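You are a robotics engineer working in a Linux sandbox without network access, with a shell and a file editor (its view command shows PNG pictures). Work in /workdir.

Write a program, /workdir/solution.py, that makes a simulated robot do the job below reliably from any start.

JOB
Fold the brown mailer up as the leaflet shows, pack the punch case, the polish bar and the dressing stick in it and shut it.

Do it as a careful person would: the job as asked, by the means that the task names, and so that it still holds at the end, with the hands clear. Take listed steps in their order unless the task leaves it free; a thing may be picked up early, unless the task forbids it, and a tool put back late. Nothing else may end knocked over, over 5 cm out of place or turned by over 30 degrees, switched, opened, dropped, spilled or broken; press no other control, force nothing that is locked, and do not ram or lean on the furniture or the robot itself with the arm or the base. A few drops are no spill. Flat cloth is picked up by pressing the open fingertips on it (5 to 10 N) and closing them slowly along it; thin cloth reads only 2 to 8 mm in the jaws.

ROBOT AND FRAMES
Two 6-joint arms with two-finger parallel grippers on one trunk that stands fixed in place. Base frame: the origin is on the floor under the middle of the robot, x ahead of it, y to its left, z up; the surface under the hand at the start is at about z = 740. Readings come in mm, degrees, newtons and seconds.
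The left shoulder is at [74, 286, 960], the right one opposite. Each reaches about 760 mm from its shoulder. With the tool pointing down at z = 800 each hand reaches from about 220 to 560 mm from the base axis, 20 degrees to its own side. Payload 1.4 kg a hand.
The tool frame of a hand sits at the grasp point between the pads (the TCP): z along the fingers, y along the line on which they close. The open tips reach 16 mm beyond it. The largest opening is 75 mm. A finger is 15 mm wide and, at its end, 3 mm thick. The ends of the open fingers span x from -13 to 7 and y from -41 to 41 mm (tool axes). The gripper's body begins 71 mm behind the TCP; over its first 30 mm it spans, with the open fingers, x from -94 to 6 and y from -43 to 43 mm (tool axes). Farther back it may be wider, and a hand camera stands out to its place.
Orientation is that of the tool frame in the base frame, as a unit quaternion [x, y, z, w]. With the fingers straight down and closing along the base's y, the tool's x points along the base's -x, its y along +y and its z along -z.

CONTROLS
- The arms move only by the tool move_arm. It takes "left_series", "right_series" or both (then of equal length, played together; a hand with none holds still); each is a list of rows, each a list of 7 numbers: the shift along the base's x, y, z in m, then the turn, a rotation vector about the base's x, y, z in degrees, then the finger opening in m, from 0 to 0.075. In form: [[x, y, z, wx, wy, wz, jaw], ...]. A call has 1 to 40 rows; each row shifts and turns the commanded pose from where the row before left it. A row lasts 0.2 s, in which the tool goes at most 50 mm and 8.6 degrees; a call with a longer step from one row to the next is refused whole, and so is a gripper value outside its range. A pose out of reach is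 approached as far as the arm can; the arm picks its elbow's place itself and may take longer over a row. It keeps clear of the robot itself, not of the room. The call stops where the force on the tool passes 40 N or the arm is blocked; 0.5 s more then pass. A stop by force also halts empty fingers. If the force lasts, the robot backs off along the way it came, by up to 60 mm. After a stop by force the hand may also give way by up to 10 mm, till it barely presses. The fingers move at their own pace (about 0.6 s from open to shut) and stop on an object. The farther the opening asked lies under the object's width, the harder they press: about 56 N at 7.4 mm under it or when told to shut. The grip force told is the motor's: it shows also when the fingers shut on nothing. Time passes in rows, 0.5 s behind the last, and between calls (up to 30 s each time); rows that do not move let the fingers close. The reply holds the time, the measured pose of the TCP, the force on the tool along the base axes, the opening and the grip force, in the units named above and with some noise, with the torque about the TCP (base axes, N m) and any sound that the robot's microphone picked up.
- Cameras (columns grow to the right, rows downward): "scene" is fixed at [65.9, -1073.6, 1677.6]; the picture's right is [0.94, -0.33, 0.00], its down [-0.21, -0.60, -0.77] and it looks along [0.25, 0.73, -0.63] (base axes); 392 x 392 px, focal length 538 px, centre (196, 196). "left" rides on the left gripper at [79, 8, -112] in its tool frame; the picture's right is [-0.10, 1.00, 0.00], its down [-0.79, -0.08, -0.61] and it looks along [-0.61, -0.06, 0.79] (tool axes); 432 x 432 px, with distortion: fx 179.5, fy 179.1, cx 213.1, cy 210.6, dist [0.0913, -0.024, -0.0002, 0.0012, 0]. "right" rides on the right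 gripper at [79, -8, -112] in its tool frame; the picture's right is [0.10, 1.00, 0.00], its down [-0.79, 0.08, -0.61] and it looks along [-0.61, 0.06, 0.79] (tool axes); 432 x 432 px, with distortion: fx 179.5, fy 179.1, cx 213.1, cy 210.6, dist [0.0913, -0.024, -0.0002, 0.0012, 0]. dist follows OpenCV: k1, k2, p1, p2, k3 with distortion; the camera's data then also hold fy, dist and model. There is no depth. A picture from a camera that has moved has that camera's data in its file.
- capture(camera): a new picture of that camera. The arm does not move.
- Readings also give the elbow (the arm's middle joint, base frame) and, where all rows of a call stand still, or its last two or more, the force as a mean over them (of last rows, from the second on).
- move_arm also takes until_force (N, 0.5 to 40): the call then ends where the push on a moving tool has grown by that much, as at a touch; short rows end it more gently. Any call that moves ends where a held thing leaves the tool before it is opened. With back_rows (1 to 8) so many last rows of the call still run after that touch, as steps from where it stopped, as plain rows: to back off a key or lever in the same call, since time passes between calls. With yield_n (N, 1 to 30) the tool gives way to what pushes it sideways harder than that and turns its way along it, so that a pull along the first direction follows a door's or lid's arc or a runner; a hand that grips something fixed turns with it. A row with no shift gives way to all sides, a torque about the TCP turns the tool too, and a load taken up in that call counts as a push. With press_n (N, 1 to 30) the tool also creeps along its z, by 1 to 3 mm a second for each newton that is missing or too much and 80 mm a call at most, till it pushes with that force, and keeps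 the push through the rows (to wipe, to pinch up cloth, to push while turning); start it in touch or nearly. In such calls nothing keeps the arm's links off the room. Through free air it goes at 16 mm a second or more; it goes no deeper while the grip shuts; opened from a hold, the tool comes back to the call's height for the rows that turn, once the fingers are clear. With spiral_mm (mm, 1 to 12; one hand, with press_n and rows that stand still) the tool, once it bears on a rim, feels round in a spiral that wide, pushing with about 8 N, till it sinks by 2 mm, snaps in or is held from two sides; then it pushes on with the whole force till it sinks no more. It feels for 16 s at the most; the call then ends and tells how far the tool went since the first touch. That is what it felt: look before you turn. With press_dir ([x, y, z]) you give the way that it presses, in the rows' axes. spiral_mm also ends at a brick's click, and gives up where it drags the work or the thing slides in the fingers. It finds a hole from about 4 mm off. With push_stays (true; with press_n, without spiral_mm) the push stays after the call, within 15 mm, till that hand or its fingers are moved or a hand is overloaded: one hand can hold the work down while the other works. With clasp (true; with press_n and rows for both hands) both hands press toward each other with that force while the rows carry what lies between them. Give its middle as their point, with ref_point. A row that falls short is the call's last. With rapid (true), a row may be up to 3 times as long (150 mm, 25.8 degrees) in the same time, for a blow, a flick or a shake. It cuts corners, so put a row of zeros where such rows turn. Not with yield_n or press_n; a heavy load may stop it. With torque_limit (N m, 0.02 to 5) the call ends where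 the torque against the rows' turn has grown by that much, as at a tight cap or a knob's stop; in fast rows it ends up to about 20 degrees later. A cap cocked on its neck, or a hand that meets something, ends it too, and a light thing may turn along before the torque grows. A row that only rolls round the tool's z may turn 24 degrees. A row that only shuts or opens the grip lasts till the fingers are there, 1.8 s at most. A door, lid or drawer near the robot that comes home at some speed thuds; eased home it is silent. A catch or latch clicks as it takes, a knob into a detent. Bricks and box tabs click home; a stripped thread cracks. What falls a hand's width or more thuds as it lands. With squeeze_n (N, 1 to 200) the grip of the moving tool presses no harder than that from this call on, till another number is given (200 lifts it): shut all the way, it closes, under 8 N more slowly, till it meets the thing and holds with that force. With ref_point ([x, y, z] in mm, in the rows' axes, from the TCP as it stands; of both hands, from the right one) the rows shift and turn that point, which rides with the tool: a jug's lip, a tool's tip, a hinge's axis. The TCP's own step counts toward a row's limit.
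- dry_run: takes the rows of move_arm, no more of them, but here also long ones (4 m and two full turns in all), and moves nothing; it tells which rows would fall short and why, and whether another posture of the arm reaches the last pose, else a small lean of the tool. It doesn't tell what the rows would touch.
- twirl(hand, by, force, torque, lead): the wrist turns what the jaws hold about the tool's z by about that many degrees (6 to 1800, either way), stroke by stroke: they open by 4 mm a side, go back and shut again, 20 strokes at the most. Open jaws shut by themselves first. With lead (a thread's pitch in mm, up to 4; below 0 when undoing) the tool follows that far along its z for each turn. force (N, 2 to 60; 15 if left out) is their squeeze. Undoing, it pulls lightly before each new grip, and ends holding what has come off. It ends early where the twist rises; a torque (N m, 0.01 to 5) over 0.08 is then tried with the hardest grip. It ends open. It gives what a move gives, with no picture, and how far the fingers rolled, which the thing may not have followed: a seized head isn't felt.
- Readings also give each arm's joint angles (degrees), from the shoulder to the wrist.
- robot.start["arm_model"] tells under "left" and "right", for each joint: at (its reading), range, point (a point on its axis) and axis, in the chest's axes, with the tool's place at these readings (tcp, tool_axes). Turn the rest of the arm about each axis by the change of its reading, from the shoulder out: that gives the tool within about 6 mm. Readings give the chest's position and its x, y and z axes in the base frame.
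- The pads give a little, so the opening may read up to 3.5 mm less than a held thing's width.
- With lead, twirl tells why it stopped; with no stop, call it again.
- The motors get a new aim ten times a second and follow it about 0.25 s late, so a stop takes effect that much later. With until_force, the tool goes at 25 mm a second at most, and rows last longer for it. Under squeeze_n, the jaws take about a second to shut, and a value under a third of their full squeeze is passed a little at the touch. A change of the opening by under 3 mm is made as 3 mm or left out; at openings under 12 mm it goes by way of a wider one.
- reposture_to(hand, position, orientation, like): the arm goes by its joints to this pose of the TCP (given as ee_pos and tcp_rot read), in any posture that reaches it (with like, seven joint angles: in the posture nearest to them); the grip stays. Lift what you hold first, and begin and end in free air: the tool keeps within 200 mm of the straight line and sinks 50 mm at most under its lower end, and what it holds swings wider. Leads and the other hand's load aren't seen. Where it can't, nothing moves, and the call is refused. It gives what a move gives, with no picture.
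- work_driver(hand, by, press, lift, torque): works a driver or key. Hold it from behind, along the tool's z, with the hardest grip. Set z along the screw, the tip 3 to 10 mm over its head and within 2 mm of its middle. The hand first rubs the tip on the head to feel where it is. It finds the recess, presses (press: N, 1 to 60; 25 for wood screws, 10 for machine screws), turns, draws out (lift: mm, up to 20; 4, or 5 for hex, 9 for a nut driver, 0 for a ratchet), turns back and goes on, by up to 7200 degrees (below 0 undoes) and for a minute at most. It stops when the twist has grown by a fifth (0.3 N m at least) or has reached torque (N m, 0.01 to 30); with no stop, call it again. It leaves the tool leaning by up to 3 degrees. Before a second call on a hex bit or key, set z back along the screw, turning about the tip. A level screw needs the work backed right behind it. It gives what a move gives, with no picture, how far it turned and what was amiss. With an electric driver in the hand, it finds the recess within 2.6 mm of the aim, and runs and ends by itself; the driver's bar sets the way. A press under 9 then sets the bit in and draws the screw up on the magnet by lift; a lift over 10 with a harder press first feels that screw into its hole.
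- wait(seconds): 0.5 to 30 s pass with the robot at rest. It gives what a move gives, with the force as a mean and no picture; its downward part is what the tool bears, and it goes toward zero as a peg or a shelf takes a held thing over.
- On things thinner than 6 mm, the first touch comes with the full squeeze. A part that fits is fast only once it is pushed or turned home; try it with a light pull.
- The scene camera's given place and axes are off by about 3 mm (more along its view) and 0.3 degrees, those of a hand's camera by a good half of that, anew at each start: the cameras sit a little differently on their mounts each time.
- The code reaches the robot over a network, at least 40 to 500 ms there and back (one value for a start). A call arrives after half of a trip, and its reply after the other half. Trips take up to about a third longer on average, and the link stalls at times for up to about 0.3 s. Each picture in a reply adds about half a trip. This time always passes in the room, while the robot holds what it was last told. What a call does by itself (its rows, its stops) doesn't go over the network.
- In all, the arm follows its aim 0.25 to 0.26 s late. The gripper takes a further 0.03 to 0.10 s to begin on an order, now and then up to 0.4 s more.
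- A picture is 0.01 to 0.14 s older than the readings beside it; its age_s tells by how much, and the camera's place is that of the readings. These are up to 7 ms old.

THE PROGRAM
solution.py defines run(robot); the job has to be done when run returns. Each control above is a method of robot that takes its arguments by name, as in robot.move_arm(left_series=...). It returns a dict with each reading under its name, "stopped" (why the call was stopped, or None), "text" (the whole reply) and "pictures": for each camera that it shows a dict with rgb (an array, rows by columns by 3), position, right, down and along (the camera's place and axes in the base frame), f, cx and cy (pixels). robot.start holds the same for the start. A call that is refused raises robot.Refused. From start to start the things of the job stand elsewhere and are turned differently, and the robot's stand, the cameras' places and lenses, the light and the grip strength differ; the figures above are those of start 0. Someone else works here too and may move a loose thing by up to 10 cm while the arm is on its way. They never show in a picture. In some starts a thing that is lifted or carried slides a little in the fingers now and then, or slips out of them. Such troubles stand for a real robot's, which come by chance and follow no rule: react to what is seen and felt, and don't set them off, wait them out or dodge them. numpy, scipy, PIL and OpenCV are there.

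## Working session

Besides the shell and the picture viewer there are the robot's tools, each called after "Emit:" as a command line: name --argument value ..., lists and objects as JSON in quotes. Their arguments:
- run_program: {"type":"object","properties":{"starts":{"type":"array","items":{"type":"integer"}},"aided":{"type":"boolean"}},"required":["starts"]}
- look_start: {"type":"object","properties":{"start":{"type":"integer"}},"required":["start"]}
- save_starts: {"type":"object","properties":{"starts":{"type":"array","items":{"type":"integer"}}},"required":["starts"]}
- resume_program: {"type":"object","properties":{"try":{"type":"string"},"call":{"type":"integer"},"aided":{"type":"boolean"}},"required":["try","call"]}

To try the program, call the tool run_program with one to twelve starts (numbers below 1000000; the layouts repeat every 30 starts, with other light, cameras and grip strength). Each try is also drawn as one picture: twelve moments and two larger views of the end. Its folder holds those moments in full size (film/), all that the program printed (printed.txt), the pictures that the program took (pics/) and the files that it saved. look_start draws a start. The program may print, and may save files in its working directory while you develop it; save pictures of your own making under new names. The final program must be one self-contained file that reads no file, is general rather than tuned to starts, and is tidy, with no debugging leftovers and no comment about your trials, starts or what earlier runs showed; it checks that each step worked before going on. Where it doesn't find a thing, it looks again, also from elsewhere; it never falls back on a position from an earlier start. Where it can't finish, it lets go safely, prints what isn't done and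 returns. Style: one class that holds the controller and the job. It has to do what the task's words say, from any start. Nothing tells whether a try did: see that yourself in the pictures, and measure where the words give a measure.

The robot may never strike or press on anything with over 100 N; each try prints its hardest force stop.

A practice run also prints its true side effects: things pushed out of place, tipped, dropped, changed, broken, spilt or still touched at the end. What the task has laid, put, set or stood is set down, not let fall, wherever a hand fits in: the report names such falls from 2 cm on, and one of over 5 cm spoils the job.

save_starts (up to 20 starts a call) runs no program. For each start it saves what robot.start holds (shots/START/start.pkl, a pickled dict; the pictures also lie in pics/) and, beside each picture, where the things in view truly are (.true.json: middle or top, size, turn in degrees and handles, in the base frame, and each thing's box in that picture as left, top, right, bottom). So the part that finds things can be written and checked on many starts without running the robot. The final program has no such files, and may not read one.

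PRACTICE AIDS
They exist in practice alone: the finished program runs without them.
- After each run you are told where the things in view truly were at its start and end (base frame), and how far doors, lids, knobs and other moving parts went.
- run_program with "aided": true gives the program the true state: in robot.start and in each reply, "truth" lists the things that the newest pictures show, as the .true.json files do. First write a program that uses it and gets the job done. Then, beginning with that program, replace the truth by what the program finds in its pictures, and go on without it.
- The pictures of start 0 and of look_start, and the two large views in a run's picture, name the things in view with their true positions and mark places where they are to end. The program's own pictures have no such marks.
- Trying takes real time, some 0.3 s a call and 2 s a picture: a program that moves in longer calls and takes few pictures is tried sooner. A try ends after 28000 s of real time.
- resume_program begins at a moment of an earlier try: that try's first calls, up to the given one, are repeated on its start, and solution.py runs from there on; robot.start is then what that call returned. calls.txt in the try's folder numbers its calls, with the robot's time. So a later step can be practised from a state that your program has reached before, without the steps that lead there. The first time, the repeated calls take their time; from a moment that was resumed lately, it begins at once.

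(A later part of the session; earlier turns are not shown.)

```bash
cd /workdir && cat src/b_pics.py
```

```text
# ------------------------------------------------------------------------------------ the pictures

# A picture with the camera's true place and axes (columns: right, down, along) and maps made from it.
View = namedtuple("View", "picture eye axes card table warmth slope")
# Edges of the mailer that a view should show: points, their image normals, panels, and which have no card behind.
Edges = namedtuple("Edges", "points normals panels open")


def tints(rgb):
    """Red over green, green over blue, and the brightness of each pixel."""
    red, green, blue = np.moveaxis(cv2.GaussianBlur(rgb.astype(np.float32), (0, 0), 0.6), 2, 0)
    total = red + green + blue + 20
    return (red - green) / total, (green - blue) / total, total


def make_view(picture, eye, axes):
    rgb = picture["rgb"].astype(np.float32)
    warm, yellow, total = tints(rgb)
    card = (warm > 0.005) & (warm < 0.17) & (yellow > 0.04) & (yellow < 0.2) & (warm + 0.5 * yellow > 0.055)
    table = (warm < -0.02) & (yellow > -0.025) & (total > 140)
    light = np.log(cv2.GaussianBlur(rgb, (0, 0), 0.8) + 15)
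    dx, dy = (cv2.Sobel(light, -1, *order, scale=1 / 8) for order in ((1, 0), (0, 1)))
    slope = np.dstack([(dx * dx).mean(2), (dx * dy).mean(2), (dy * dy).mean(2)])
    return View(picture, eye, axes, card.astype(np.float32), table.astype(np.float32),
                rgb @ np.float32([1, -0.5, -0.5]), slope)


def paint(view, name):
    """The pixels with the colour that tells a pack."""
    warm, yellow, _ = tints(view.picture["rgb"])
    return {"punch case": (warm > 0.2) & (yellow < 0.08), "polish bar": (yellow < -0.12) & (warm < -0.04),
            "dressing stick": (yellow > 0.15) & (yellow - warm > 0.13)}[name].astype(np.float32)


def project(view, points):
    """Pixels of points; those behind the camera or far to its side land outside the picture."""
    picture, local = view.picture, (points - view.eye) @ view.axes
    x, y = np.moveaxis(local[..., :2] / np.maximum(local[..., 2:], 1), -1, 0)
    k1, k2, p1, p2, _ = picture.get("dist", np.zeros(5))
    r2 = np.minimum(x * x + y * y, 3.2)
    gain = 1 + k1 * r2 + k2 * r2 * r2 + 2 * np.clip(p1 * y + p2 * x, -0.1, 0.1)
    return np.stack([picture["f"] * (x * gain + p2 * r2) + picture["cx"],
                     picture.get("fy", picture["f"]) * (y * gain + p1 * r2) + picture["cy"]], -1)


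def sample(image, pixels):
    """The image at an array (rows, columns, 2) of pixels; zero outside it."""
    return cv2.remap(image, np.clip(pixels, -9, 9999).astype(np.float32), None, cv2.INTER_LINEAR)


def visible_edges(view, frames):
    """The samples of the panels' rims that should show as an edge in this view."""
    points = np.vstack([RIMS[name][0] @ turn.T + shift for name, (turn, shift) in frames.items()])
    outward = np.vstack([RIMS[name][1] @ turn.T for name, (turn, _) in frames.items()])
    faces = np.array([turn[:, 2] for turn, _ in frames.values()])
    face, ray = faces[RIM_PANEL], points - view.eye
    along = np.cross(face, outward)
    across = unit(np.cross(ray, along))
    across *= np.sign((across * outward).sum(1))[:, None]
    gap = across * (2 * norm(ray) / view.picture["f"])[:, None]
    inside, depth = first_hit(view.eye, points - gap, frames)
    outside, beyond = first_hit(view.eye, points + gap, frames)
    steps = (abs((faces[outside] * face).sum(1)) < 0.8) | ((beyond - np.minimum(depth, 9)) * norm(ray) > 20)
    points = points + HALF * face * np.sign((across * face).sum(1))[:, None]
    pixels = project(view, points)
    seen = (inside == RIM_PANEL) & (outside != RIM_PANEL) & ((outside < 0) | steps) & (beyond > 0.97)
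    seen &= (pixels > 3).all(1) & (pixels < np.array(view.card.shape[::-1]) - 4).all(1)
    tangent, out = project(view, points + along) - pixels, project(view, points + across) - pixels
    normals = unit(tangent[:, ::-1] * (1, -1))
    normals *= np.sign((normals * out).sum(1))[:, None]
    seen &= norm(tangent) * norm(ray) / view.picture["f"] > 0.3
    return Edges(points[seen], normals[seen], RIM_PANEL[seen], outside[seen] < 0)


def profile(view, edges, offsets):
    """Pixels across each edge, and how steeply the picture changes there in that direction."""
    pixels = project(view, edges.points)[:, None] + offsets[:, None] * edges.normals[:, None]
    nx, ny = edges.normals.T
    weights = np.stack([nx * nx, 2 * nx * ny, ny * ny], 1)[:, None]
    return pixels, np.sqrt(np.maximum((sample(view.slope, pixels) * weights).sum(2), 0))


def find_edges(view, edges, reach):
    """Where the picture has each edge, within reach pixels, and the weight that finding deserves."""
    offsets = np.arange(-reach - 4, reach + 4.1, 0.5)
    pixels, slope = profile(view, edges, offsets)
    card, table = (np.cumsum(sample(image, pixels), 1) for image in (view.card, view.table))
    at, rows = np.arange(8, len(offsets) - 8), np.arange(len(pixels))
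    card_in, card_out = (card[:, at - 2] - card[:, at - 8]) / 6, (card[:, at + 7] - card[:, at + 1]) / 6
    table_out = (table[:, at + 7] - table[:, at + 1]) / 6
    farther = 0.2 * abs(offsets[at]) / reach

    # Card against the table: the middle of the change in colour.
    score = card_in * table_out * edges.open[:, None] - farther
    sharp, best = score.max(1) > 0.5, at[score.argmax(1)]
    run = sample(view.warmth, pixels)[rows[:, None], best[:, None] + np.arange(-8, 9)]
    first, last = run[:, :3].mean(1, keepdims=True), run[:, -3:].mean(1, keepdims=True)
    by_colour = offsets[best] - 4.25 + 0.5 * np.clip((run - last) / (first - last + 1e-3), -0.2, 1.2).sum(1)

    # Card against anything else: the steepest change.
    peaks = (slope[:, at] >= slope[:, at - 1]) & (slope[:, at] >= slope[:, at + 1])
    score = np.minimum(slope[:, at] / 0.08, 1) * peaks * card_in * np.maximum(card_out, edges.open[:, None])
    score -= 2 * farther
    offset = np.where(sharp, by_colour, offsets[at[score.argmax(1)]])
    weight = np.where(sharp, 1.0, 0.4 * (score.max(1) > 0.25))
    return project(view, edges.points) + offset[:, None] * edges.normals, weight


def edge_system(view, place, angles, reach, sharp_only=False):
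    """Normal equations that pull the model onto a view: for its place, its creases and the camera."""
    frames = panel_frames(place, angles)
    edges = visible_edges(view, frames)
    if not len(edges.points):
        return np.zeros((0, 9 + len(CREASES))), np.zeros(0), np.zeros(0)
    found, weight = find_edges(view, edges, reach)
    points, pixels = edges.points, project(view, edges.points)
    pull = np.stack([((project(view, points + d) - pixels) * edges.normals).sum(1) for d in EYE], 1)

    def about(origin):
        return np.radians(np.cross(points - origin, pull))

    columns = [pull[:, :2], about(frames["base"][1])[:, 2]]
    for i, name in enumerate(CREASES):
        turn, shift = frames[name]
        columns.append(about(turn @ PANELS[name].hinge + shift) @ turn @ PANELS[name].axis * MOVED_BY[edges.panels, i])
    rows = np.column_stack(columns + [-pull, -about(view.eye)])
    used = weight > (0.9 if sharp_only else 0)
    return rows[used], ((found - pixels) * edges.normals).sum(1)[used], weight[used]


def robust_step(rows, misses, weight, scale, doubt, strayed):
    """Least squares that outliers do not sway, held by doubt to where it was before it strayed."""
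    step = np.zeros(rows.shape[1])
    for width in scale * np.array([4, 2, 1, 1, 1]):
        trust = (weight / 0.7) ** 2 / (1 + ((misses - rows @ step) / width) ** 2) ** 2
        information = rows.T @ (rows * trust[:, None]) + np.diag(doubt ** -2.0)
        step = np.linalg.solve(information, rows.T @ (trust * misses) - strayed / doubt ** 2)
    return step, information


def fit_camera(view, place):
    """The view with its camera moved to where it saw the flat blank from, and how well that is known."""
    doubt, strayed = np.array([30.0] * 3 + [8.0] * 3), np.zeros(6)
    for reach in (16, 12, 8, 5, 3, 3):
        rows, misses, weight = edge_system(view, place, FLAT, reach, True)
        step, information = robust_step(rows[:, -6:], misses, weight, max(1, reach / 4), doubt, strayed)
        view = view._replace(eye=view.eye + step[:3], axes=rot(step[3:]) @ view.axes)
        strayed += step
    return view, information, np.sum(abs(misses) < 1)


def fit_mailer(views, place, angles, doubts, reaches=(10, 6, 4, 3)):
    """The place and crease angles near those given that fit the views best."""
    size = 3 + len(CREASES)
    doubt = np.r_[10, 10, 3, [doubts[name] for name in CREASES], np.tile([0.8] * 3 + [0.15] * 3, len(views))]
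    strayed = np.zeros(len(doubt))
    for reach in reaches:
        systems = [edge_system(view, place, angles, reach) for view in views]
        rows = np.hstack([np.vstack([system[0][:, :size] for system in systems]),
                          block_diag(*[system[0][:, size:] for system in systems])])
        misses, weight = (np.concatenate([system[i] for system in systems]) for i in (1, 2))
        step = robust_step(rows, misses, weight, max(1, reach / 4), doubt, strayed)[0]
        strayed += step
        place, angles = place + step[:3], {name: angles[name] + turn for name, turn in zip(CREASES, step[3:])}
        views = [view._replace(eye=view.eye + moved[:3], axes=rot(moved[3:]) @ view.axes)
                 for view, moved in zip(views, step[size:].reshape(-1, 6))]
    return place, angles


def search_place(views, place, angles, reach, swing):
    """The place within reach and swing where the outline best parts card from table, and its score."""
    frames, probes = panel_frames(place, angles), []
    turn, origin = frames["base"]
    for view in views:
        if reach > 100:
            points = np.vstack([RIMS[name][0] + depth * RIMS[name][1] for name in PANELS for depth in (-18, 18)])
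            points = points[::3] @ turn.T + origin
        else:
            edges = visible_edges(view, frames)
            rim, ray = edges.points[edges.open][::2], edges.points[edges.open][::2] - view.eye
            out = edges.normals[edges.open][::2] @ view.axes[:, :2].T * norm(ray)[:, None] / view.picture["f"]
            points = np.vstack([rim + depth * out for depth in (-9, -3, 3, 9)])
        if len(points):
            sign = np.where(first_hit(view.eye, points, frames)[0] >= 0, 1.0, -1.0)
            probes.append((view, view.card - view.table, (points - origin) @ turn, sign))
    best, step = (0.0, tuple(place)), reach / 7
    for count in (7, 3, 3):
        x0, y0, yaw0 = best[1]
        grid = np.arange(-count, count + 1)
        shifts = np.array([(x0 + step * i, y0 + step * j, TABLE) for i in grid for j in grid])
        for yaw in yaw0 + grid * step * swing / reach:
            scores = sum(sample(image, project(view, shifts[:, None] + points @ rz(yaw).T)) @ sign
                         for view, image, points, sign in probes) + np.zeros(len(shifts))
            best = max(best, (scores.max(), (*shifts[scores.argmax(), :2], yaw)))
        step /= 3
    return np.array(best[1]), best[0] / max(1, sum(len(probe[3]) for probe in probes))


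def fit_arms(sightings, errors, place):
    """The arms' errors and the blank's place that explain best from where the cameras saw the blank.

    A sighting holds the shot, its view as fit_camera moved it, how well that is known, and the place
    that the blank was taken to have.  Also returns how far off each sighting stays, in standard errors.
    """
    size, whitening = len(ARM_ERROR), []
    for shot, view, information, _ in sightings:
        points, axes = arm_chain(shot.side, shot.q)[:2]
        play = 0.1 * np.hstack([np.radians(np.cross(axes, view.eye - points)), axes])
        scatter = np.linalg.inv(information) + play.T @ play + np.diag([0.3] * 3 + [0.03] * 3) ** 2
        whitening.append(np.linalg.inv(np.linalg.cholesky(scatter)))

    def unpack(values):
        return {1: values[:size], -1: values[size:2 * size]}, values[2 * size:]

    def misses(values):
        errors, place = unpack(values)
        for (shot, view, _, taken), white in zip(sightings, whitening):
            eye, axes = true_camera(shot, errors[shot.side])
            turn = rz(taken[2] - place[2])
            eye = turn @ (eye - mailer_frame(place)[1]) + mailer_frame(taken)[1]
            yield white @ np.r_[eye - view.eye, rot_vector(turn @ axes @ view.axes.T)]

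    values = np.r_[errors[1], errors[-1], place]
    for width in (100, 20, 6):
        trust = [1 / np.hypot(1, (norm(miss) / width) ** 2) for miss in misses(values)]
        values = least_squares(lambda v: np.r_[np.ravel([t * miss for t, miss in zip(trust, misses(v))]),
                                               v[:2 * size] / np.tile(ARM_ERROR, 2)], values, max_nfev=2).x
    return *unpack(values), norm(np.array(list(misses(values))))


def on_map(outlines, margin=0):
    """The cells of the floor map within margin of these polygons."""
    mask = np.zeros(CELLS.shape[:2], np.uint8)
    for outline in outlines:
        corners = [np.round((outline[:, 1::-1] - CELLS[0, 0, 1::-1]) / CELL).astype(np.int32)]
        cv2.polylines(cv2.fillPoly(mask, corners, 1), corners, True, 1, 1 + int(2 * margin / CELL))
    return mask > 0


def footprint(place, names=tuple(PANELS)):
    """The outlines of flat panels on the table."""
    return [PANELS[name].outline @ rz(place[2])[:2, :2].T + place[:2] for name in names]


def pack_outline(name, place):
    corners = np.array([(1, 1), (-1, 1), (-1, -1), (1, -1)]) * PACKS[name][:2] / 2
    return corners @ rz(place[2])[:2, :2].T + place[:2]


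def map_floor(views, place):
    """Where the table top is free of all but the flat blank and the packs."""
    bare = sum(sample(view.table, project(view, CELLS)) > 0.6 for view in views) >= 2
    bare = cv2.morphologyEx(np.uint8(bare), cv2.MORPH_OPEN, np.ones((3, 3))) > 0
    floor = np.uint8(bare | on_map(footprint(place)))
    floor = cv2.morphologyEx(floor, cv2.MORPH_CLOSE, cv2.getStructuringElement(cv2.MORPH_ELLIPSE, (19, 19)))
    floor[:np.argmax(bare.sum(1) * CELL > 200)] = 0
    return floor > 0


def find_pack(view, name, floor):
    """How well the view shows a pack lying on the floor map, and its x, y and turn."""
    height, (rim, normals) = PACKS[name][2], rim_samples(pack_outline(name, ZERO), 8)
    colour = paint(view, name)
    ground = np.maximum(view.table, cv2.morphologyEx(view.card * (1 - colour), cv2.MORPH_OPEN, np.ones((7, 7))))
    marked = sample(colour, project(view, CELLS + height * UP)) * floor
    count, _, sizes, middles = cv2.connectedComponentsWithStats(cv2.dilate(np.uint8(marked > 0.5), None, iterations=3))

    def scores(centres, yaw, depths):
        points, out = centres[:, None] + (rim * (1, 1, 0)) @ rz(yaw).T, normals @ rz(yaw).T
        points[..., 2] += height * (((view.eye - points) * out).sum(2) < 0)
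        return sum(sample(ground, project(view, points + depth * out))
                   - sample(ground, project(view, points - depth * out)) for depth in depths).mean(1) / len(depths)

    found = [(0.0, (0, 0, 0))]
    for blob in 1 + np.argsort(-sizes[1:, cv2.CC_STAT_AREA])[:3]:
        best = (-1, (*(CELLS[0, 0, :2] + CELL * middles[blob, ::-1]), 0))
        for step, steps, turns, depths in ((6, 7, range(0, 180, 6), (8,)), (2, 3, range(-6, 7, 2), (2, 5)),
                                           (0.7, 2, (-1.4, -0.7, 0, 0.7, 1.4), (1, 2.5, 4))):
            x0, y0, yaw0 = best[1]
            grid = step * np.arange(-steps, steps + 1)
            centres = np.array([(x0 + dx, y0 + dy, TABLE) for dx in grid for dy in grid])
            trials = {yaw0 + turn: scores(centres, yaw0 + turn, depths) for turn in turns}
            best = max((score.max(), (*centres[score.argmax(), :2], yaw)) for yaw, score in trials.items())
        x, y, yaw = best[1]
        top = np.mgrid[-0.48:0.48:21j, -0.45:0.45:7j, 1:2].T[0] * PACKS[name] @ rz(yaw).T + (x, y, TABLE)
        if sample(colour, project(view, top)).mean() > 0.1:
            found.append((scores(np.array([(x, y, TABLE)]), yaw, (5,))[0], best[1]))
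    return max(found)
```

```bash
cd /workdir && cat src/c_arm.py src/d_eye.py
```

```text
class Packer:
    """Drives the two arms, keeps track of the mailer and the packs, and does the job."""

    def __init__(self, robot):
        self.robot, self.reading = robot, robot.start
        self.error = {side: np.zeros(len(ARM_ERROR)) for side in SIDES}
        self.aim, self.sent, self.trend, self.trim = {}, {}, {}, {}
        for side in SIDES:
            self.take_over(side)
        self.clicks = 0
        self.place, self.angles = np.array([340.0, 0.0, 0.0]), dict(FLAT)
        self.packs, self.packed, self.locked = {}, [], []
        self.lead, self.stations, self.floor = -1, {}, None
        self.tries = Counter()

    # ---------------------------------------------------------------------------------- controller

    def read_tool(self, side):
        return (np.array(self.reading[HAND[side] + "_ee_pos"]),
                Rotation.from_quat(self.reading[HAND[side] + "_tcp_rot"]).as_matrix())

    def opening(self, side):
        return self.reading[HAND[side] + "_gripper_width"]

    def joints(self, side):
        return joints_for(side, *self.read_tool(side)) - BACKLASH * self.trend[side]

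    def links(self, side):
        return self.joints(side) + sag(side, self.joints(side))

    def pose(self, side):
        return Pose(*true_tool(side, self.links(side), self.error[side]))

    def joints_to(self, side, pose):
        """What the joints read when the hand is truly at this pose."""
        error, foot = self.error[side], arm_foot(side)
        back = rot(-error[9:12])
        q = joints_for(side, foot + back @ (pose.tcp - error[6:9] - foot), back @ pose.axes) - error[:6]
        return q - sag(side, q)

    def take_over(self, side):
        """Goes on from where the hand is measured to be, as the robot does after a stop."""
        jaw = self.aim[side].jaw if side in self.aim else self.opening(side)
        self.trend[side], self.trim[side] = np.zeros(6), np.zeros(6)
        self.aim[side], self.sent[side] = self.pose(side)._replace(jaw=jaw), self.read_tool(side)

    def row_to(self, side, pose):
        """The next row.  It leads the soft joints by what friction and the load hold them back."""
        q = self.joints_to(side, pose)
        self.trend[side] = np.clip(self.trend[side] + 10 * (q - self.joints_to(side, self.aim[side])), -1, 1)
        points, axes, tcp, _ = arm_chain(side, q)
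        torque = np.cross(axes, (tcp - points) / 1000) @ pose.load[:3] + axes @ pose.load[3:]
        tcp, axes = tool_at(side, q + STICTION * self.trend[side] + self.trim[side] + torque / STIFFNESS)
        shift, turn = tcp - self.sent[side][0], rot_vector(axes @ self.sent[side][1].T)
        self.aim[side], self.sent[side] = pose, (tcp, axes)
        return np.r_[shift / 1000, turn, np.clip(pose.jaw, 0, 75) / 1000]

    def play(self, steps, squeeze=None):
        """Runs each hand through its poses, one to a row.  Raises when the arm meets something hard."""
        options = {} if squeeze is None else {"squeeze_n": squeeze}
        done, count = 0, max(map(len, steps.values()))
        while done < count:
            series, marks = {side: [] for side in steps}, []
            while done < count and len(marks) < 32:
                rows = {side: self.row_to(side, poses[min(done, len(poses) - 1)]) for side, poses in steps.items()}
                parts = 1 + int(max(max(norm(row[:3]) / 0.048, norm(row[3:6]) / 8.4) for row in rows.values()))
                done += 1
                marks += [done] * parts
                for side, row in rows.items():
                    series[side] += [[*(row[:6] / parts), row[6]]] * parts
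            self.reading = self.robot.move_arm(
                **{HAND[side] + "_series": rows for side, rows in series.items()}, **options)
            text, stopped = self.reading["text"], self.reading["stopped"]
            self.clicks += "click" in text
            if stopped or "out of reach" in text:
                for side in SIDES:
                    if side in steps or f"({HAND[side]} hand)" in text:
                        self.take_over(side)
                row = re.search(r"stopped in row (\d+).*left the tool", text)
                if stopped and not row:
                    raise RuntimeError(f"the arm was stopped: {stopped}")
                if row:
                    done = marks[min(int(row[1]), len(marks)) - 1]

    def move(self, side, *path, other=(), speed=35, rows=None, hold=0, squeeze=None):
        """Moves a hand (and the other one with it) in straight lines, at speed mm a row or in rows rows each."""
        steps = {}
        for hand, poses in ((side, path), (-side, other)):
            start = self.aim[hand]
            for end in poses:
                shift, turn = end.tcp - start.tcp, rot_vector(end.axes @ start.axes.T)
                load, jaw = end.load - start.load, start.jaw if end.jaw is None else end.jaw
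                count = rows or int(np.ceil(max(1, norm(shift) / speed, norm(turn) / 7 + norm(load[:3]) / 5)))
                steps.setdefault(hand, []).extend(
                    Pose(start.tcp + u * shift, rot(u * turn) @ start.axes, jaw, start.load + u * load)
                    for u in np.linspace(0, 1, count + 1)[1:])
                start = steps[hand][-1]
        self.play({hand: poses + poses[-1:] * hold for hand, poses in steps.items()}, squeeze)

    def travel(self, side, *path, other=(), hold=0):
        """Moves through free air, joint by joint."""
        steps = {}
        for hand, poses in ((side, path), (-side, other)):
            start = self.aim[hand]
            for end in poses:
                self.trim[hand] = np.zeros(6)
                q0, q1 = joints_for(hand, *start[:2]), joints_for(hand, *end[:2])
                count = 1 + int(max(abs(q1 - q0).max() / 7, norm(end.tcp - start.tcp) / 35))
                jaw = start.jaw if end.jaw is None else end.jaw
                steps.setdefault(hand, []).extend(
                    Pose(*tool_at(hand, q), jaw) for q in np.linspace(q0, q1, count + 1)[1:])
                start = steps[hand][-1]
        self.play({hand: poses + poses[-1:] * hold for hand, poses in steps.items()})

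    def settle(self, side):
        """Corrects, in free air, what the hand is still off its aim."""
        for _ in range(4):
            if norm(self.pose(side).tcp - self.aim[side].tcp) < 1.1:
                return
            miss = self.joints_to(side, self.aim[side]) - self.joints(side)
            trend = np.where(abs(miss) > 0.08, np.sign(miss), self.trend[side])
            self.trim[side] += 0.9 * miss + (0.1 - STICTION) * (trend - self.trend[side])
            self.trend[side] = trend
            self.move(side, self.aim[side], hold=1)

    def grip(self, side, jaw, squeeze=200, hold=3):
        self.move(side, self.aim[side]._replace(jaw=jaw), hold=hold, squeeze=squeeze)

    # -------------------------------------------------------------------------------------- seeing

    def shoot(self, side):
        picture = self.robot.capture(camera=HAND[side])["pictures"][HAND[side]]
        tcp, axes = self.read_tool(side)
        return Shot(side, self.links(side), picture, axes.T @ (picture["position"] - tcp),
                    axes.T @ np.column_stack([picture["right"], picture["down"], picture["along"]]))

    def view(self, shot):
        return make_view(shot.picture, *true_camera(shot, self.error[shot.side]))

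    def lookout(self, side):
        """Where a hand waits, with the mailer in its camera's view."""
        return posture(side, *SURVEY[0])

    def withdraw(self):
        """Both hands to their lookouts.  One that ends far off was commanded elsewhere than was thought."""
        self.travel(1, self.lookout(1), other=[self.lookout(-1)], hold=1)
        for side in SIDES:
            if norm(self.read_tool(side)[0] - self.sent[side][0]) > 14:
                self.sent[side] = tool_at(side, self.joints(side) + STICTION * self.trend[side])
                self.travel(side, self.lookout(side), hold=1)

    def survey(self):
        shots = []
        for spec in SURVEY:
            self.travel(1, posture(1, *spec, 75), other=[posture(-1, *spec, 75)], hold=2)
            shots += [self.shoot(side) for side in SIDES]
        self.withdraw()
        return shots

    def calibrate(self, shots):
        """Finds the flat blank and the arms' errors.  Tells whether the pictures agree on them."""
        self.place = max((search_place([self.view(shot)], (340, 0, 0), FLAT, 200, 50) for shot in shots[:2]),
                         key=lambda found: found[1])[0]
        for reach in (60, 0):
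            sightings = []
            for shot in shots:
                view = self.view(shot)
                taken = search_place([view], self.place, FLAT, reach, 12)[0] if reach else self.place
                view, information, agreeing = fit_camera(view, taken)
                if agreeing > 40:
                    sightings.append((shot, view, information, taken))
            if len(sightings) < len(shots) / 2:
                return False
            self.error, self.place, misses = fit_arms(sightings, self.error, self.place)
        return np.sum(misses < 6) > 0.7 * len(shots)

    def look(self):
        """Brings the mailer's place and crease angles up to date."""
        views = [self.view(self.shoot(side)) for side in SIDES]
        self.place, self.angles = fit_mailer(views, self.place, self.angles, dict.fromkeys(CREASES, 5))

    def side_of(self, name):
        return 1 if self.packs[name][1] > self.place[1] else -1

    def leaning_toward(self, side, point):
        """How the hand is turned to work at a point of the table: along the arm, and away from the mailer."""
        out = point - arm_foot(side)[:2]
        aside = np.interp(side * (point[1] - self.place[1]), (180, 280), (35, 0)) * bool(self.locked)
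        return rz(bearing(*out)) @ ry(-np.interp(norm(out), (170, 300, 500, 625), (-20, 0, 15, 42))) @ rx(-side * aside)

    def look_for(self, name):
        """Finds a pack from above its last known place, or else from farther off."""
        side = self.side_of(name)
        point = self.packs[name][:2] + 35 * unit(self.packs[name][:2] - arm_foot(side)[:2])
        poses = [(side, drawn_back(hand_pose((*point, TABLE), self.leaning_toward(side, point), 75), 130))]
        poses += [(hand, posture(hand, *spec, 75)) for hand in (side, -side) for spec in SEARCH]
        for hand, pose in poses:
            self.travel(hand, pose, other=[self.lookout(-hand)], hold=2)
            score, place = find_pack(self.view(self.shoot(hand)), name, self.floor)
            if score > 0.7:
                self.packs[name] = np.array(place)
                return
        raise RuntimeError(f"the {name} is not to be seen")

    def sees_inside(self, side, name, level):
        """Whether this pack's colour shows inside the box."""
        view, (turn, origin) = self.view(self.shoot(side)), mailer_frame(self.place)
        grid = np.stack(np.meshgrid(np.arange(-54, 55, 3), np.arange(-84, 85, 3), [level + PACKS[name][2]]), -1)
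        return 9 * sample(paint(view, name), project(view, grid[:, :, 0] @ turn.T + origin)).sum() > 300
```

```bash
cd /workdir && cat src/e_fold.py
```

```text
    # ---------------------------------------------------------------------------- holds on the card

    def at(self, point, turn=EYE, jaw=None, spot=TIP, force=ZERO, moment=ZERO):
        """Like hand_pose, in the mailer frame."""
        frame, origin = mailer_frame(self.place)
        return hand_pose(origin + frame @ point, frame @ turn, jaw, spot, frame @ force, frame @ moment)

    def on_panel(self, name, angles, point, depth=HALF):
        """Where a point of the flat blank is at these crease angles, and its panel's axes (mailer frame)."""
        turn, shift = panel_frames(ZERO, {**self.angles, **angles})[name]
        return turn @ (*point, depth) + shift - TABLE * UP, turn

    def face_grip(self, side, name, angles, point, azimuth, jaw=None, force=ZERO, through=None, moment=ZERO):
        """The jaws on both faces of a panel, the hand lying in its plane toward azimuth."""
        tip, turn = self.on_panel(name, angles, point)
        z, y = -rz(azimuth)[:, 0], -side * UP
        lever = ZERO if through is None else through - tip
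        axes = turn @ np.column_stack([np.cross(y, z), y, z])
        return self.at(tip, axes @ DOWN, jaw, TIP, force, moment + np.cross(lever, force) / 1000)

    def poke(self, name, angles, point, turn, force=0.0, down=0.0):
        """The shut fingertips against a panel's outer face, pushing to fold it."""
        tip, axes = self.on_panel(name, angles, point, 0)
        inward, tool = axes[:, 2], turn @ DOWN
        tip = tip - inward * (8 * abs(tool[:, 0] @ inward) + 3 * abs(tool[:, 1] @ inward))
        return self.at(tip, turn, 0, TIP, force * (inward - down * UP))

    def hold_down(self, side, point, turn, force, way=UP, spot=CORNER):
        """Sets the shut fingertips down along way and keeps them pressing.  Returns the way back."""
        def above(distance, press=0):
            return self.at(point + distance * way, turn, 0, spot, -press * UP)

        clear = min(115, 190 - 1.7 * point[2])
        self.travel(side, above(clear))
        self.move(side, above(8), speed=20)
        self.settle(side)
        self.move(side, above(0), above(0, force), speed=4, hold=1)
        return above(0), above(clear)

    def hold_bottom(self, side, force):
        """Holds the mailer by its bottom, reaching in under the standing lid."""
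        turn = ry(-23) @ rx(-4 * side)
        return self.hold_down(side, np.array([-12, 37 * side, 2]), turn, force, turn[:, 2])

    def pinch(self, side, hinge, azimuth, length, top, tilt=0, inset=3, press=16, squeeze=10):
        """Tips up a flat panel between one fingertip on its crease and one at its edge.

        Returns the pose as a function of height, lean and opening, and whether the panel came along.
        """
        jaw = min(75, length - inset + 6.5)
        spot = ({1: 7, 0: -1, -1: -9}[np.sign(tilt)], -side * jaw / 2, 16)
        point = np.array([*hinge, 0]) - inset * rz(azimuth)[:, 0]

        def pose(height, lean, opening=None, far=0, near=0):
            turn = rz(azimuth) @ ry(lean) @ rx(side * tilt) @ rz(90 * side)
            across = turn[:, 1] * side * (jaw + 1)
            return self.at(point + height * UP, turn, opening, spot, -(far + near) * UP,
                           np.cross(across, -near * UP) / 1000)

        self.move(side, pose(30, -2.6, jaw))
        self.move(side, pose(8, -2.6), speed=15)
        self.settle(side)
        self.move(side, pose(0, -2.6), pose(0, -2.6, None, press, 1), speed=4, hold=1)
        self.move(side, *[pose(0, lean, jaw - 25, press) for lean in sweep(-2.6, 1, 0.26)],
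                  *[pose(0, lean, None, press, -1) for lean in (2, 4, 7)], rows=1, squeeze=squeeze)
        self.move(side, *[pose(0, lean, None, press - 2, -2) for lean in sweep(7, top, 5)])
        return pose, self.opening(side) > jaw - 17

    # ------------------------------------------------------------------------------------- folding

    def slide_to(self, goal):
        """Slides the blank to a place with a fingertip on each side wall."""
        yaw, start, press = 25 if self.angles["back"] > 45 else -45, self.place.copy(), 6

        def pose(side, place, height=2, down=0.0, pull=ZERO):
            near = min(start[0] - side * 210 * sin(start[2]), goal[0] - side * 210 * sin(goal[2]))
            frame, origin = mailer_frame(place)
            return hand_pose(origin + frame @ (np.clip(270 - near, -15, 45), 210 * side, height),
                             rx(-8 * side) @ rz(side * yaw), 0, TIP, pull - down * UP)

        def both(*stages, **options):
            self.move(1, *[pose(1, *stage) for stage in stages],
                      other=[pose(-1, *stage) for stage in stages], **options)

        def lag(side):
            here = self.pose(side)
            return (pose(side, goal).tcp + pose(side, goal).axes @ TIP - here.tcp - here.axes @ TIP) * (1, 1, 0)

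        self.travel(1, pose(1, start, 110), other=[pose(-1, start, 110)])
        both((start, 14))
        both((start,), (start, 2, press), rows=3)
        pulls = {side: 0.55 * press * unit(lag(side)) * min(1, norm(lag(side)) / 6) for side in SIDES}
        ways = [0, *sweep(0, 1, 10 / max(norm(lag(side)) for side in SIDES))]
        for _ in range(4):
            paths = {side: [pose(side, start + way * (goal - start), 2, press, pulls[side]) for way in ways]
                     for side in SIDES}
            self.move(1, *paths[1], other=paths[-1], rows=1, hold=2)
            if max(norm(lag(side)) for side in SIDES) < 3:
                break
            pulls, ways = {side: pulls[side] + 0.13 * lag(side) for side in SIDES}, [1]
        both((goal, 2, press / 2), (goal,), (goal, 14), rows=2)
        both((goal, 110))
        self.place = np.array(goal, float)

    def crease_front(self):
        """Tips the front wall up far enough for a fingertip to get behind its edge."""
        side = self.lead
        self.travel(side, self.at((-97, 68 * side, 110), rz(90 * side), 75))
        pose, _ = self.pinch(side, (-59, 68 * side), 0, 72.5, 30)
        self.move(side, pose(3, 30, 75), hold=2, squeeze=200)
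        self.move(side, pose(12, 20), pose(20, 5), pose(100, 0))
        self.angles["front"] = 11

    def raise_front(self):
        """Hooks the front wall up and presses it far over, so that it springs back to upright."""
        side, start, top = self.lead, self.angles["front"], 152

        def pose(angle, radius, depth=0.0, jaw=28.0, inward=0.0, onward=0.0, down=0.0, clear=0.0):
            out, over = -ry(angle)[:, 0], ry(angle)[:, 2]
            point = np.array([-59, 68 * side, HALF]) + radius * out - (HALF + clear) * over
            return self.at(point, rz(90 * side), jaw, (-1, side * jaw / 2, 16 - depth),
                           onward * over - inward * out - down * UP)

        def hook(angle, radius=72.5, share=1.0, clear=0.0):
            return pose(angle, radius, np.interp(angle, (60, 85), (9, 14)), np.interp(angle, (60, 85), (75, 28)),
                        share * np.interp(angle, (40, 80), (4, 0)), share * wall_moment(angle) / 0.0725, 0, clear)

        start = min(start, 80)
        before = hook(start, 80, 0, 8 * sin(start))
        self.travel(side, lifted(before, 90), other=[self.at((20, -110 * side, 130), rx(25 * side), 0)])
        self.move(side, lifted(before, 12))
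        self.move(side, before, speed=10)
        release = self.hold_down(-side, np.array([28, 5 * side, 2]), rx(38 * side), 20)
        self.settle(side)
        self.move(side, pose(start, 72.5, 9, before.jaw, 4 * (start < 60)), speed=4, hold=1)
        self.move(side, *[hook(angle) for angle in sweep(start, 85, 5)])
        self.move(side, *[pose(angle, 59, onward=wall_moment(angle) / 0.059) for angle in sweep(85, 135, 6)])
        self.move(side, pose(137, 59, onward=1, down=7), rows=3)
        self.move(-side, *release)
        self.move(side, pose(145, 59, onward=1, down=11), pose(top, 59, onward=1, down=16), rows=4, hold=2)
        self.move(side, *[pose(angle, 59, down=(angle - 83) / 10) for angle in (top, 145, 138, 131, 125)])
        self.move(side, *[pose(angle, 59) for angle in (110, 95, 85)], pose(85, 130), speed=30)
        self.angles.update({"front": 83, ("front ear", 1): -8, ("front ear", -1): -8})

    def raise_back(self):
        """One hand tips the back wall up, the other takes it by an ear and turns it far over."""
        side, top = self.lead, 153
        start = self.angles["back"] if self.angles["back"] > 40 else 58
        ear = ("back ear", -side)

        def hold(angle, jaw=None, out=0, moment=0.0, down=0.0):
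            bend = np.interp(angle, (58, 80, 105, 135, 145, 155), (5, 0, 0, -9, -19, -42))
            couple = moment / 0.118
            through = np.array([59 * (down - couple) / (down + couple + 1e-9), -95 * side, 0])
            return self.face_grip(-side, ear, {"back": angle, ear: bend}, (112 + 0.44 * out, -side * (131 + 0.9 * out)),
                                  -63 * side, jaw, -(couple + down) * UP, through)

        def turning(angle):
            binding = np.interp(angle, (137, 143, 155), (0, 0.25, 0.5))
            return hold(angle, None, 0, wall_moment(angle) + binding, np.interp(angle, (135, 145), (2, 5)))

        pinched = None
        if self.angles["back"] <= 40:
            self.travel(side, self.at((-20, 117 * side, 140), EYE, 75), self.at((90, 117 * side, 90), rz(-90 * side)))
            pinched, held = self.pinch(side, (59, 117 * side), 180, 69.5, start + 1, -3, 6, 17, 16)
            if not held:
                self.move(side, pinched(3, start, 75), hold=2, squeeze=200)
                self.move(side, pinched(30, 0), pinched(100, 0))
                return
            self.angles["back"] = start
        self.travel(-side, hold(start, 36, 32))
        self.move(-side, hold(start), speed=20)
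        self.grip(-side, 0)
        held = self.opening(-side) > 1
        if pinched:
            self.move(side, pinched(3, start, 75), other=[turning(start)], hold=2)
            self.move(side, pinched(25, start - 5), self.at((20, 215 * side, 130), rx(-25 * side) @ rz(-90 * side), 0))
        if held:
            self.move(-side, *map(turning, [*sweep(start, 135, 5), *sweep(135, top, 1.5)]), hold=2)
            self.move(-side, *[hold(angle, down=np.interp(angle, (85, 148), (0, 4)))
                               for angle in (top, *sweep(top, 86, 10))], hold=1)
            self.angles["back"] = 83
        self.grip(-side, 36, hold=2)
        self.move(-side, hold(86 if held else start, None, 32))

    def fold_ears(self, side):
        """Pushes the ears of one side far in, so that they come to rest square to their walls."""
        release = self.hold_bottom(-side, 15)
        for wall in ("back", "front"):
            if self.angles[wall + " ear", side] < EAR_IN:
                self.fold_ear(side, wall)
        self.travel(side, self.lookout(side))
        self.move(-side, *release)

    def fold_ear(self, side, wall):
        name, end, top = (wall + " ear", side), 1 if wall == "back" else -1, 153
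        start, standing = self.angles[name] - 16, min(self.angles[wall] + 3, 86)
        stages, *leans = np.array(EAR_LEANS[wall]).T

        def pose(angle, height, force=0.0):
            back, out, yaw = (np.interp(angle, stages, lean) for lean in leans)
            return self.poke(name, {wall: standing, name: angle}, (end * (59 + height), 142 * side),
                             ry(-back) @ rx(-side * out) @ rz(side * yaw), force, 0.6 * (angle > 55))

        def push(angle):
            return 0.032 * (0.4 * max(angle, 0) + 8) * (angle > -5)

        self.travel(side, drawn_back(pose(start, 24), 100))
        self.move(side, pose(start, 24), speed=20)
        self.move(side, *[pose(angle, np.interp(angle, (55, top), (24, 13)), push(angle))
                          for angle in [*sweep(start, 130, 6), *sweep(130, top, 4)]], hold=2)
        self.move(side, *[pose(angle, np.interp(angle, (95, top), (9, 13)), push(top) * (angle - 85) / (top - 85))
                          for angle in sweep(top, 95, 7.5)], pose(72, 10), drawn_back(pose(72, 10), 100))
        self.angles[name] = 85

    def set_upright(self, side, wall):
        """Takes a wall lightly by its ear and stands it up, as the ear has to fit into the side wall."""
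        end, start = 1 if wall == "back" else -1, self.angles[wall]

        def pose(angle, jaw=None, down=0):
            point = np.array([59 * end, 96 * side, HALF]) + ry(-end * (angle - 78)) @ (-25 * end, 0, 47)
            turn = ry(-29 - end * (4 + 0.6 * (angle - 78)))
            return self.at(point, turn, jaw, TIP, -down * UP, np.array([0, -0.015 * end * down, 0]))

        self.travel(side, drawn_back(pose(start, 40), 60))
        self.move(side, pose(start), speed=20)
        self.grip(side, 0, 12, 4)
        self.move(side, pose(93, None, 4), rows=6, hold=1)
        self.move(side, pose(87), rows=3)
        self.grip(side, 40, hold=2)
        self.move(side, drawn_back(pose(87), 60))
        self.angles[wall] = 84

    def roll_side(self, side):
        """Raises a side wall, rolls its inner half in over the ears and presses the tabs home."""
        def way(angle):
            return np.array([0, side * cos(angle), sin(angle)])

        def under(outer, top, inner, radius):
            flap = outer + top + inner
            return (np.array([8, 98 * side, HALF]) + 73.3 * way(outer) + 6.9 * way(outer + top)
                    + radius * way(flap) - HALF * way(flap + 90))

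        def finger(point, tilt, jaw, force=ZERO, lean=33):
            turn = rz(side * 15 * min(1, tilt / 30) * (lean - 10) / 23) @ ry(-lean) @ rx(-side * tilt)
            return self.at(point, turn, jaw, (4 * (lean > 12), -side * jaw / 2, 16), force)

        def fork(top, inner, radius):
            point, flap = under(88, top, inner, radius), 88 + top + inner
            wide = abs(point[1] - 101 * side)
            high = np.clip(point[2] - 35, 0, np.sqrt(max(75 ** 2 - wide ** 2, 0)))
            return finger(point, bearing(wide, high), np.hypot(wide, high), 2 * (way(flap + 90) + way(flap))[2] * UP)

        release = self.hold_bottom(-side, 10)
        if self.angles["outer", side] + self.angles["top", side] + self.angles["inner", side] < 10:
            self.crease_side(side)
        self.move(side, finger((8, 270 * side, 60), 50, 0, lean=10), finger((8, 262 * side, 8), 50, 0, lean=10))
        self.move(side, finger((8, 238 * side, 5), 50, 0, lean=10), speed=8)
        stages = [(3, 2, 18), (15, 5, 20), (30, 7, 22), (45, 8, 22), (65, 8, 22), (80, 8, 22)]
        self.move(side, *[finger(under(*stage, radius) - 4 * way(sum(stage) + 90), 50, 0, 0.83 * way(sum(stage) + 90), lean)
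                          for stage, radius, lean in zip(stages, np.linspace(55, 44, 6), np.linspace(10, 33, 6))], speed=12)
        self.angles.update({("outer", side): 88, ("top", side): 30, ("inner", side): 30})
        self.move(side, finger(under(80, 8, 22, 44) - 2 * way(200), 50, 75, 1.2 * way(200)), hold=2)
        self.move(side, fork(30, 25, 44), fork(55, 28, 46), fork(75, 30, 48), rows=3, squeeze=200)
        self.move(-side, *release)
        self.travel(-side, self.lookout(-side))
        self.angles.update({("top", side): 85, ("inner", side): 95})
        for pair in (((90, 35, 51), (95, 48, 54)), ((95, 60, 56), (95, 72, 58)), ((92, 84, 58), (90, 90, 58))):
            self.move(side, *[fork(*stage) for stage in pair], rows=3)
        self.grip(side, 0)
        self.press_tabs(side)

    def crease_side(self, side):
        """Tips the inner half of a side wall up far enough for the fingertips to get under it."""
        self.travel(side, self.at((-42, 215 * side, 120), ry(-8), 75))
        for _ in range(3):
            pose, held = self.pinch(side, (-45, 178.2 * side), -90 * side, 71.1, 31, 10, 3, 18, 12)
            self.move(side, pose(3, 31, 75), hold=2, squeeze=200)
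            self.move(side, pose(15, 22), pose(50, 0))
            if held:
                return
        raise RuntimeError("the side wall slips out of the pinch")

    def press_tabs(self, side):
        """With the jaws still astride the double wall, bears on its top with the palm till it clicks."""
        def pose(height, jaw=None, palm=0, fingers=0):
            turn = ry(-34)
            moment = np.cross(turn @ DOWN @ (7, 0, -87), -palm * UP) / 1000
            return self.at((10, 95 * side, height), turn, jaw, TIP, -(palm + fingers) * UP, moment)

        before = self.clicks
        self.move(side, pose(18), rows=2, hold=2, squeeze=6)
        self.move(side, pose(13, None, 3, 3), rows=3)
        for height, palm in ((10, 9), (8, 15), (7, 20), (6, 25)):
            heard = self.clicks > before
            self.move(side, pose(height, None, palm, 3), rows=3, hold=1)
            if heard:
                break
        self.move(side, pose(10, None, 3), rows=3)
        self.grip(side, 30, hold=2)
        self.move(side, drawn_back(pose(10), 100))
        if self.clicks > before:
            self.locked.append(side)

    # ------------------------------------------------------------------------------------ shutting

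    def tuck_grip(self, side, bend=0.0, jaw=None, out=0, moment=0.0):
        point = np.array([287 + out * cos(55), side * (62 + out * sin(55))])
        return self.face_grip(side, "tuck", {"tuck": bend}, point, 55 * side, jaw, moment=np.array([0, -moment, 0]))

    def take_tuck(self, side):
        bend = self.angles["tuck"]
        self.travel(side, self.tuck_grip(side, bend, 40, 70))
        self.move(side, self.tuck_grip(side, bend, None, 15))
        self.settle(side)
        self.move(side, self.tuck_grip(side, bend), speed=10)
        self.grip(side, 0, hold=4)
        if self.opening(side) < 1:
            raise RuntimeError("the tuck flap is not in the jaws")

    def leave_tuck(self, side):
        self.grip(side, 30, hold=2)
        self.move(side, self.tuck_grip(side, self.angles["tuck"], None, 70))

    def fold_wing(self, side):
        """Pushes a wing of the lid far in while the other hand holds the lid by its tuck flap."""
        name, top = ("wing", side), 160
        start = self.angles[name] - 16

        def pose(angle, force=0.0):
            back = np.interp(angle, (-15, 30, 90, 162), (-8, 3, 18, 42))
            return self.poke(name, {name: angle}, (198, 137.3 * side), ry(-back) @ rx(-45 * side) @ rz(65 * side), force)

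        def push(angle):
            return 0.05 * (0.4 * max(angle, 0) + 8) * (angle > -5)

        self.take_tuck(-side)
        self.travel(side, drawn_back(pose(start), 60))
        self.move(side, pose(start), speed=20)
        self.move(side, *[pose(angle, push(angle)) for angle in [*sweep(start, 130, 8), *sweep(130, top, 3)]], hold=2)
        self.move(side, *[pose(angle, push(top) * max(0, angle - 88) / (top - 88)) for angle in sweep(top, 75, 12.5)],
                  drawn_back(pose(75), 60))
        self.angles[name] = 95
        self.leave_tuck(-side)

    def hold_wall(self, side):
        """Holds the box by the top of a side wall, clear of the lid's way."""
        return self.hold_down(side, np.array([-10, 96 * side, 77]), rx(-45 * side), 12, unit(np.array([0, 0.6 * side, 1])), TIP)

    def bend_tuck(self):
        side = -1
        release = self.hold_wall(-side)
        self.take_tuck(side)
        self.move(side, *[self.tuck_grip(side, bend, moment=0.22 * min(1, bend / 14))
                          for bend in sweep(self.angles["tuck"], 80, 9)], hold=1)
        self.move(side, *[self.tuck_grip(side, bend, moment=tuck_moment(bend)) for bend in (70, 55, 42)])
        self.angles["tuck"] = 41
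        self.leave_tuck(side)
        self.move(-side, *release)

    def shut_lid(self):
        """Takes lid and tuck flap in the fork of the jaws, leads the flap in and presses the lid down."""
        side, on_lid, on_tuck = -1, 42, 48
        hinge = np.array([59, -25, HALF]) + 72.7 * ry(-self.angles["back"])[:, 0]

        def way(angle):
            return np.array([-sin(angle), 0, cos(angle)])

        def touches(lid, tuck):
            fold = hinge + 115 * way(lid)
            return (fold - on_lid * way(lid) + HALF * way(lid - 90),
                    fold + on_tuck * way(lid + tuck) + HALF * way(lid + tuck - 90))

        def by_tuck(lid, tuck, lean, clear=0):
            across = 1000 * tuck_moment(tuck) / on_tuck
            along = (1000 * lid_moment(lid) - across * (on_tuck + 115 * cos(tuck))) / (115 * sin(tuck))
            point = touches(lid, tuck)[1] + (clear + 0.1 * max(0, 20 - lid)) * way(lid + tuck - 90)
            return self.at(point, ry(-lean) @ rx(max(0, 20 - 0.7 * lid)) @ rz(90), 75, (-1, 37.5, 16),
                           across * way(lid + tuck + 90) + along * way(lid + tuck))

        def by_both(lid, tuck, narrower):
            back, front = touches(lid, tuck)
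            middle, span = (back + front) / 2, back - front
            out = unit(middle - hinge)
            force = np.cross(out, (0, 1, 0)) * 1000 * lid_moment(lid) / norm(middle - hinge) - 4 * out
            return self.at(middle, ry(-bearing(span[0], span[2])) @ rz(90), norm(span) - narrower, TIP, force)

        def by_lid(lid, lean, force, jaw=75, clear=0):
            return self.at(touches(lid, 90)[0] + clear * way(lid - 90), ry(-lean) @ rz(90), jaw,
                           (-1, -jaw / 2, 16), force * way(lid + 90))

        release = self.hold_wall(-side)
        self.travel(side, self.at((-20, -140, 260), ry(-20) @ rx(25) @ rz(50), 75), by_tuck(0, 40, 18, 30))
        self.move(side, by_tuck(0, 40, 18, 2), speed=10)
        self.move(side, by_tuck(7, 50, 15), by_tuck(14, 59, 10), by_tuck(26, 64, 2), by_tuck(33, 74, -4), rows=3)
        self.angles.update(lid=40, tuck=100)
        self.move(side, by_both(36, 85, 0), by_both(40, 100, 2), by_both(44, 114, 6), rows=3, hold=2, squeeze=10)
        self.angles.update(lid=60, tuck=110)
        self.move(side, by_both(52, 114, 6), by_both(58, 114, 6), by_both(63, 114, 6), rows=3)
        self.move(side, by_lid(66, 20, 3, 58), by_lid(72, 4, 4, 60), rows=3, squeeze=200)
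        self.angles.update(lid=90, tuck=90)
        self.move(side, by_lid(80, -2, 5, 60), by_lid(88, -6, 7, 60), by_lid(90, -6, 12, 60), rows=3, hold=2)
        self.move(side, by_lid(90, -6, 0, 60), by_lid(90, -6, 0, 60, 70), rows=3)
        self.move(-side, *release)
```

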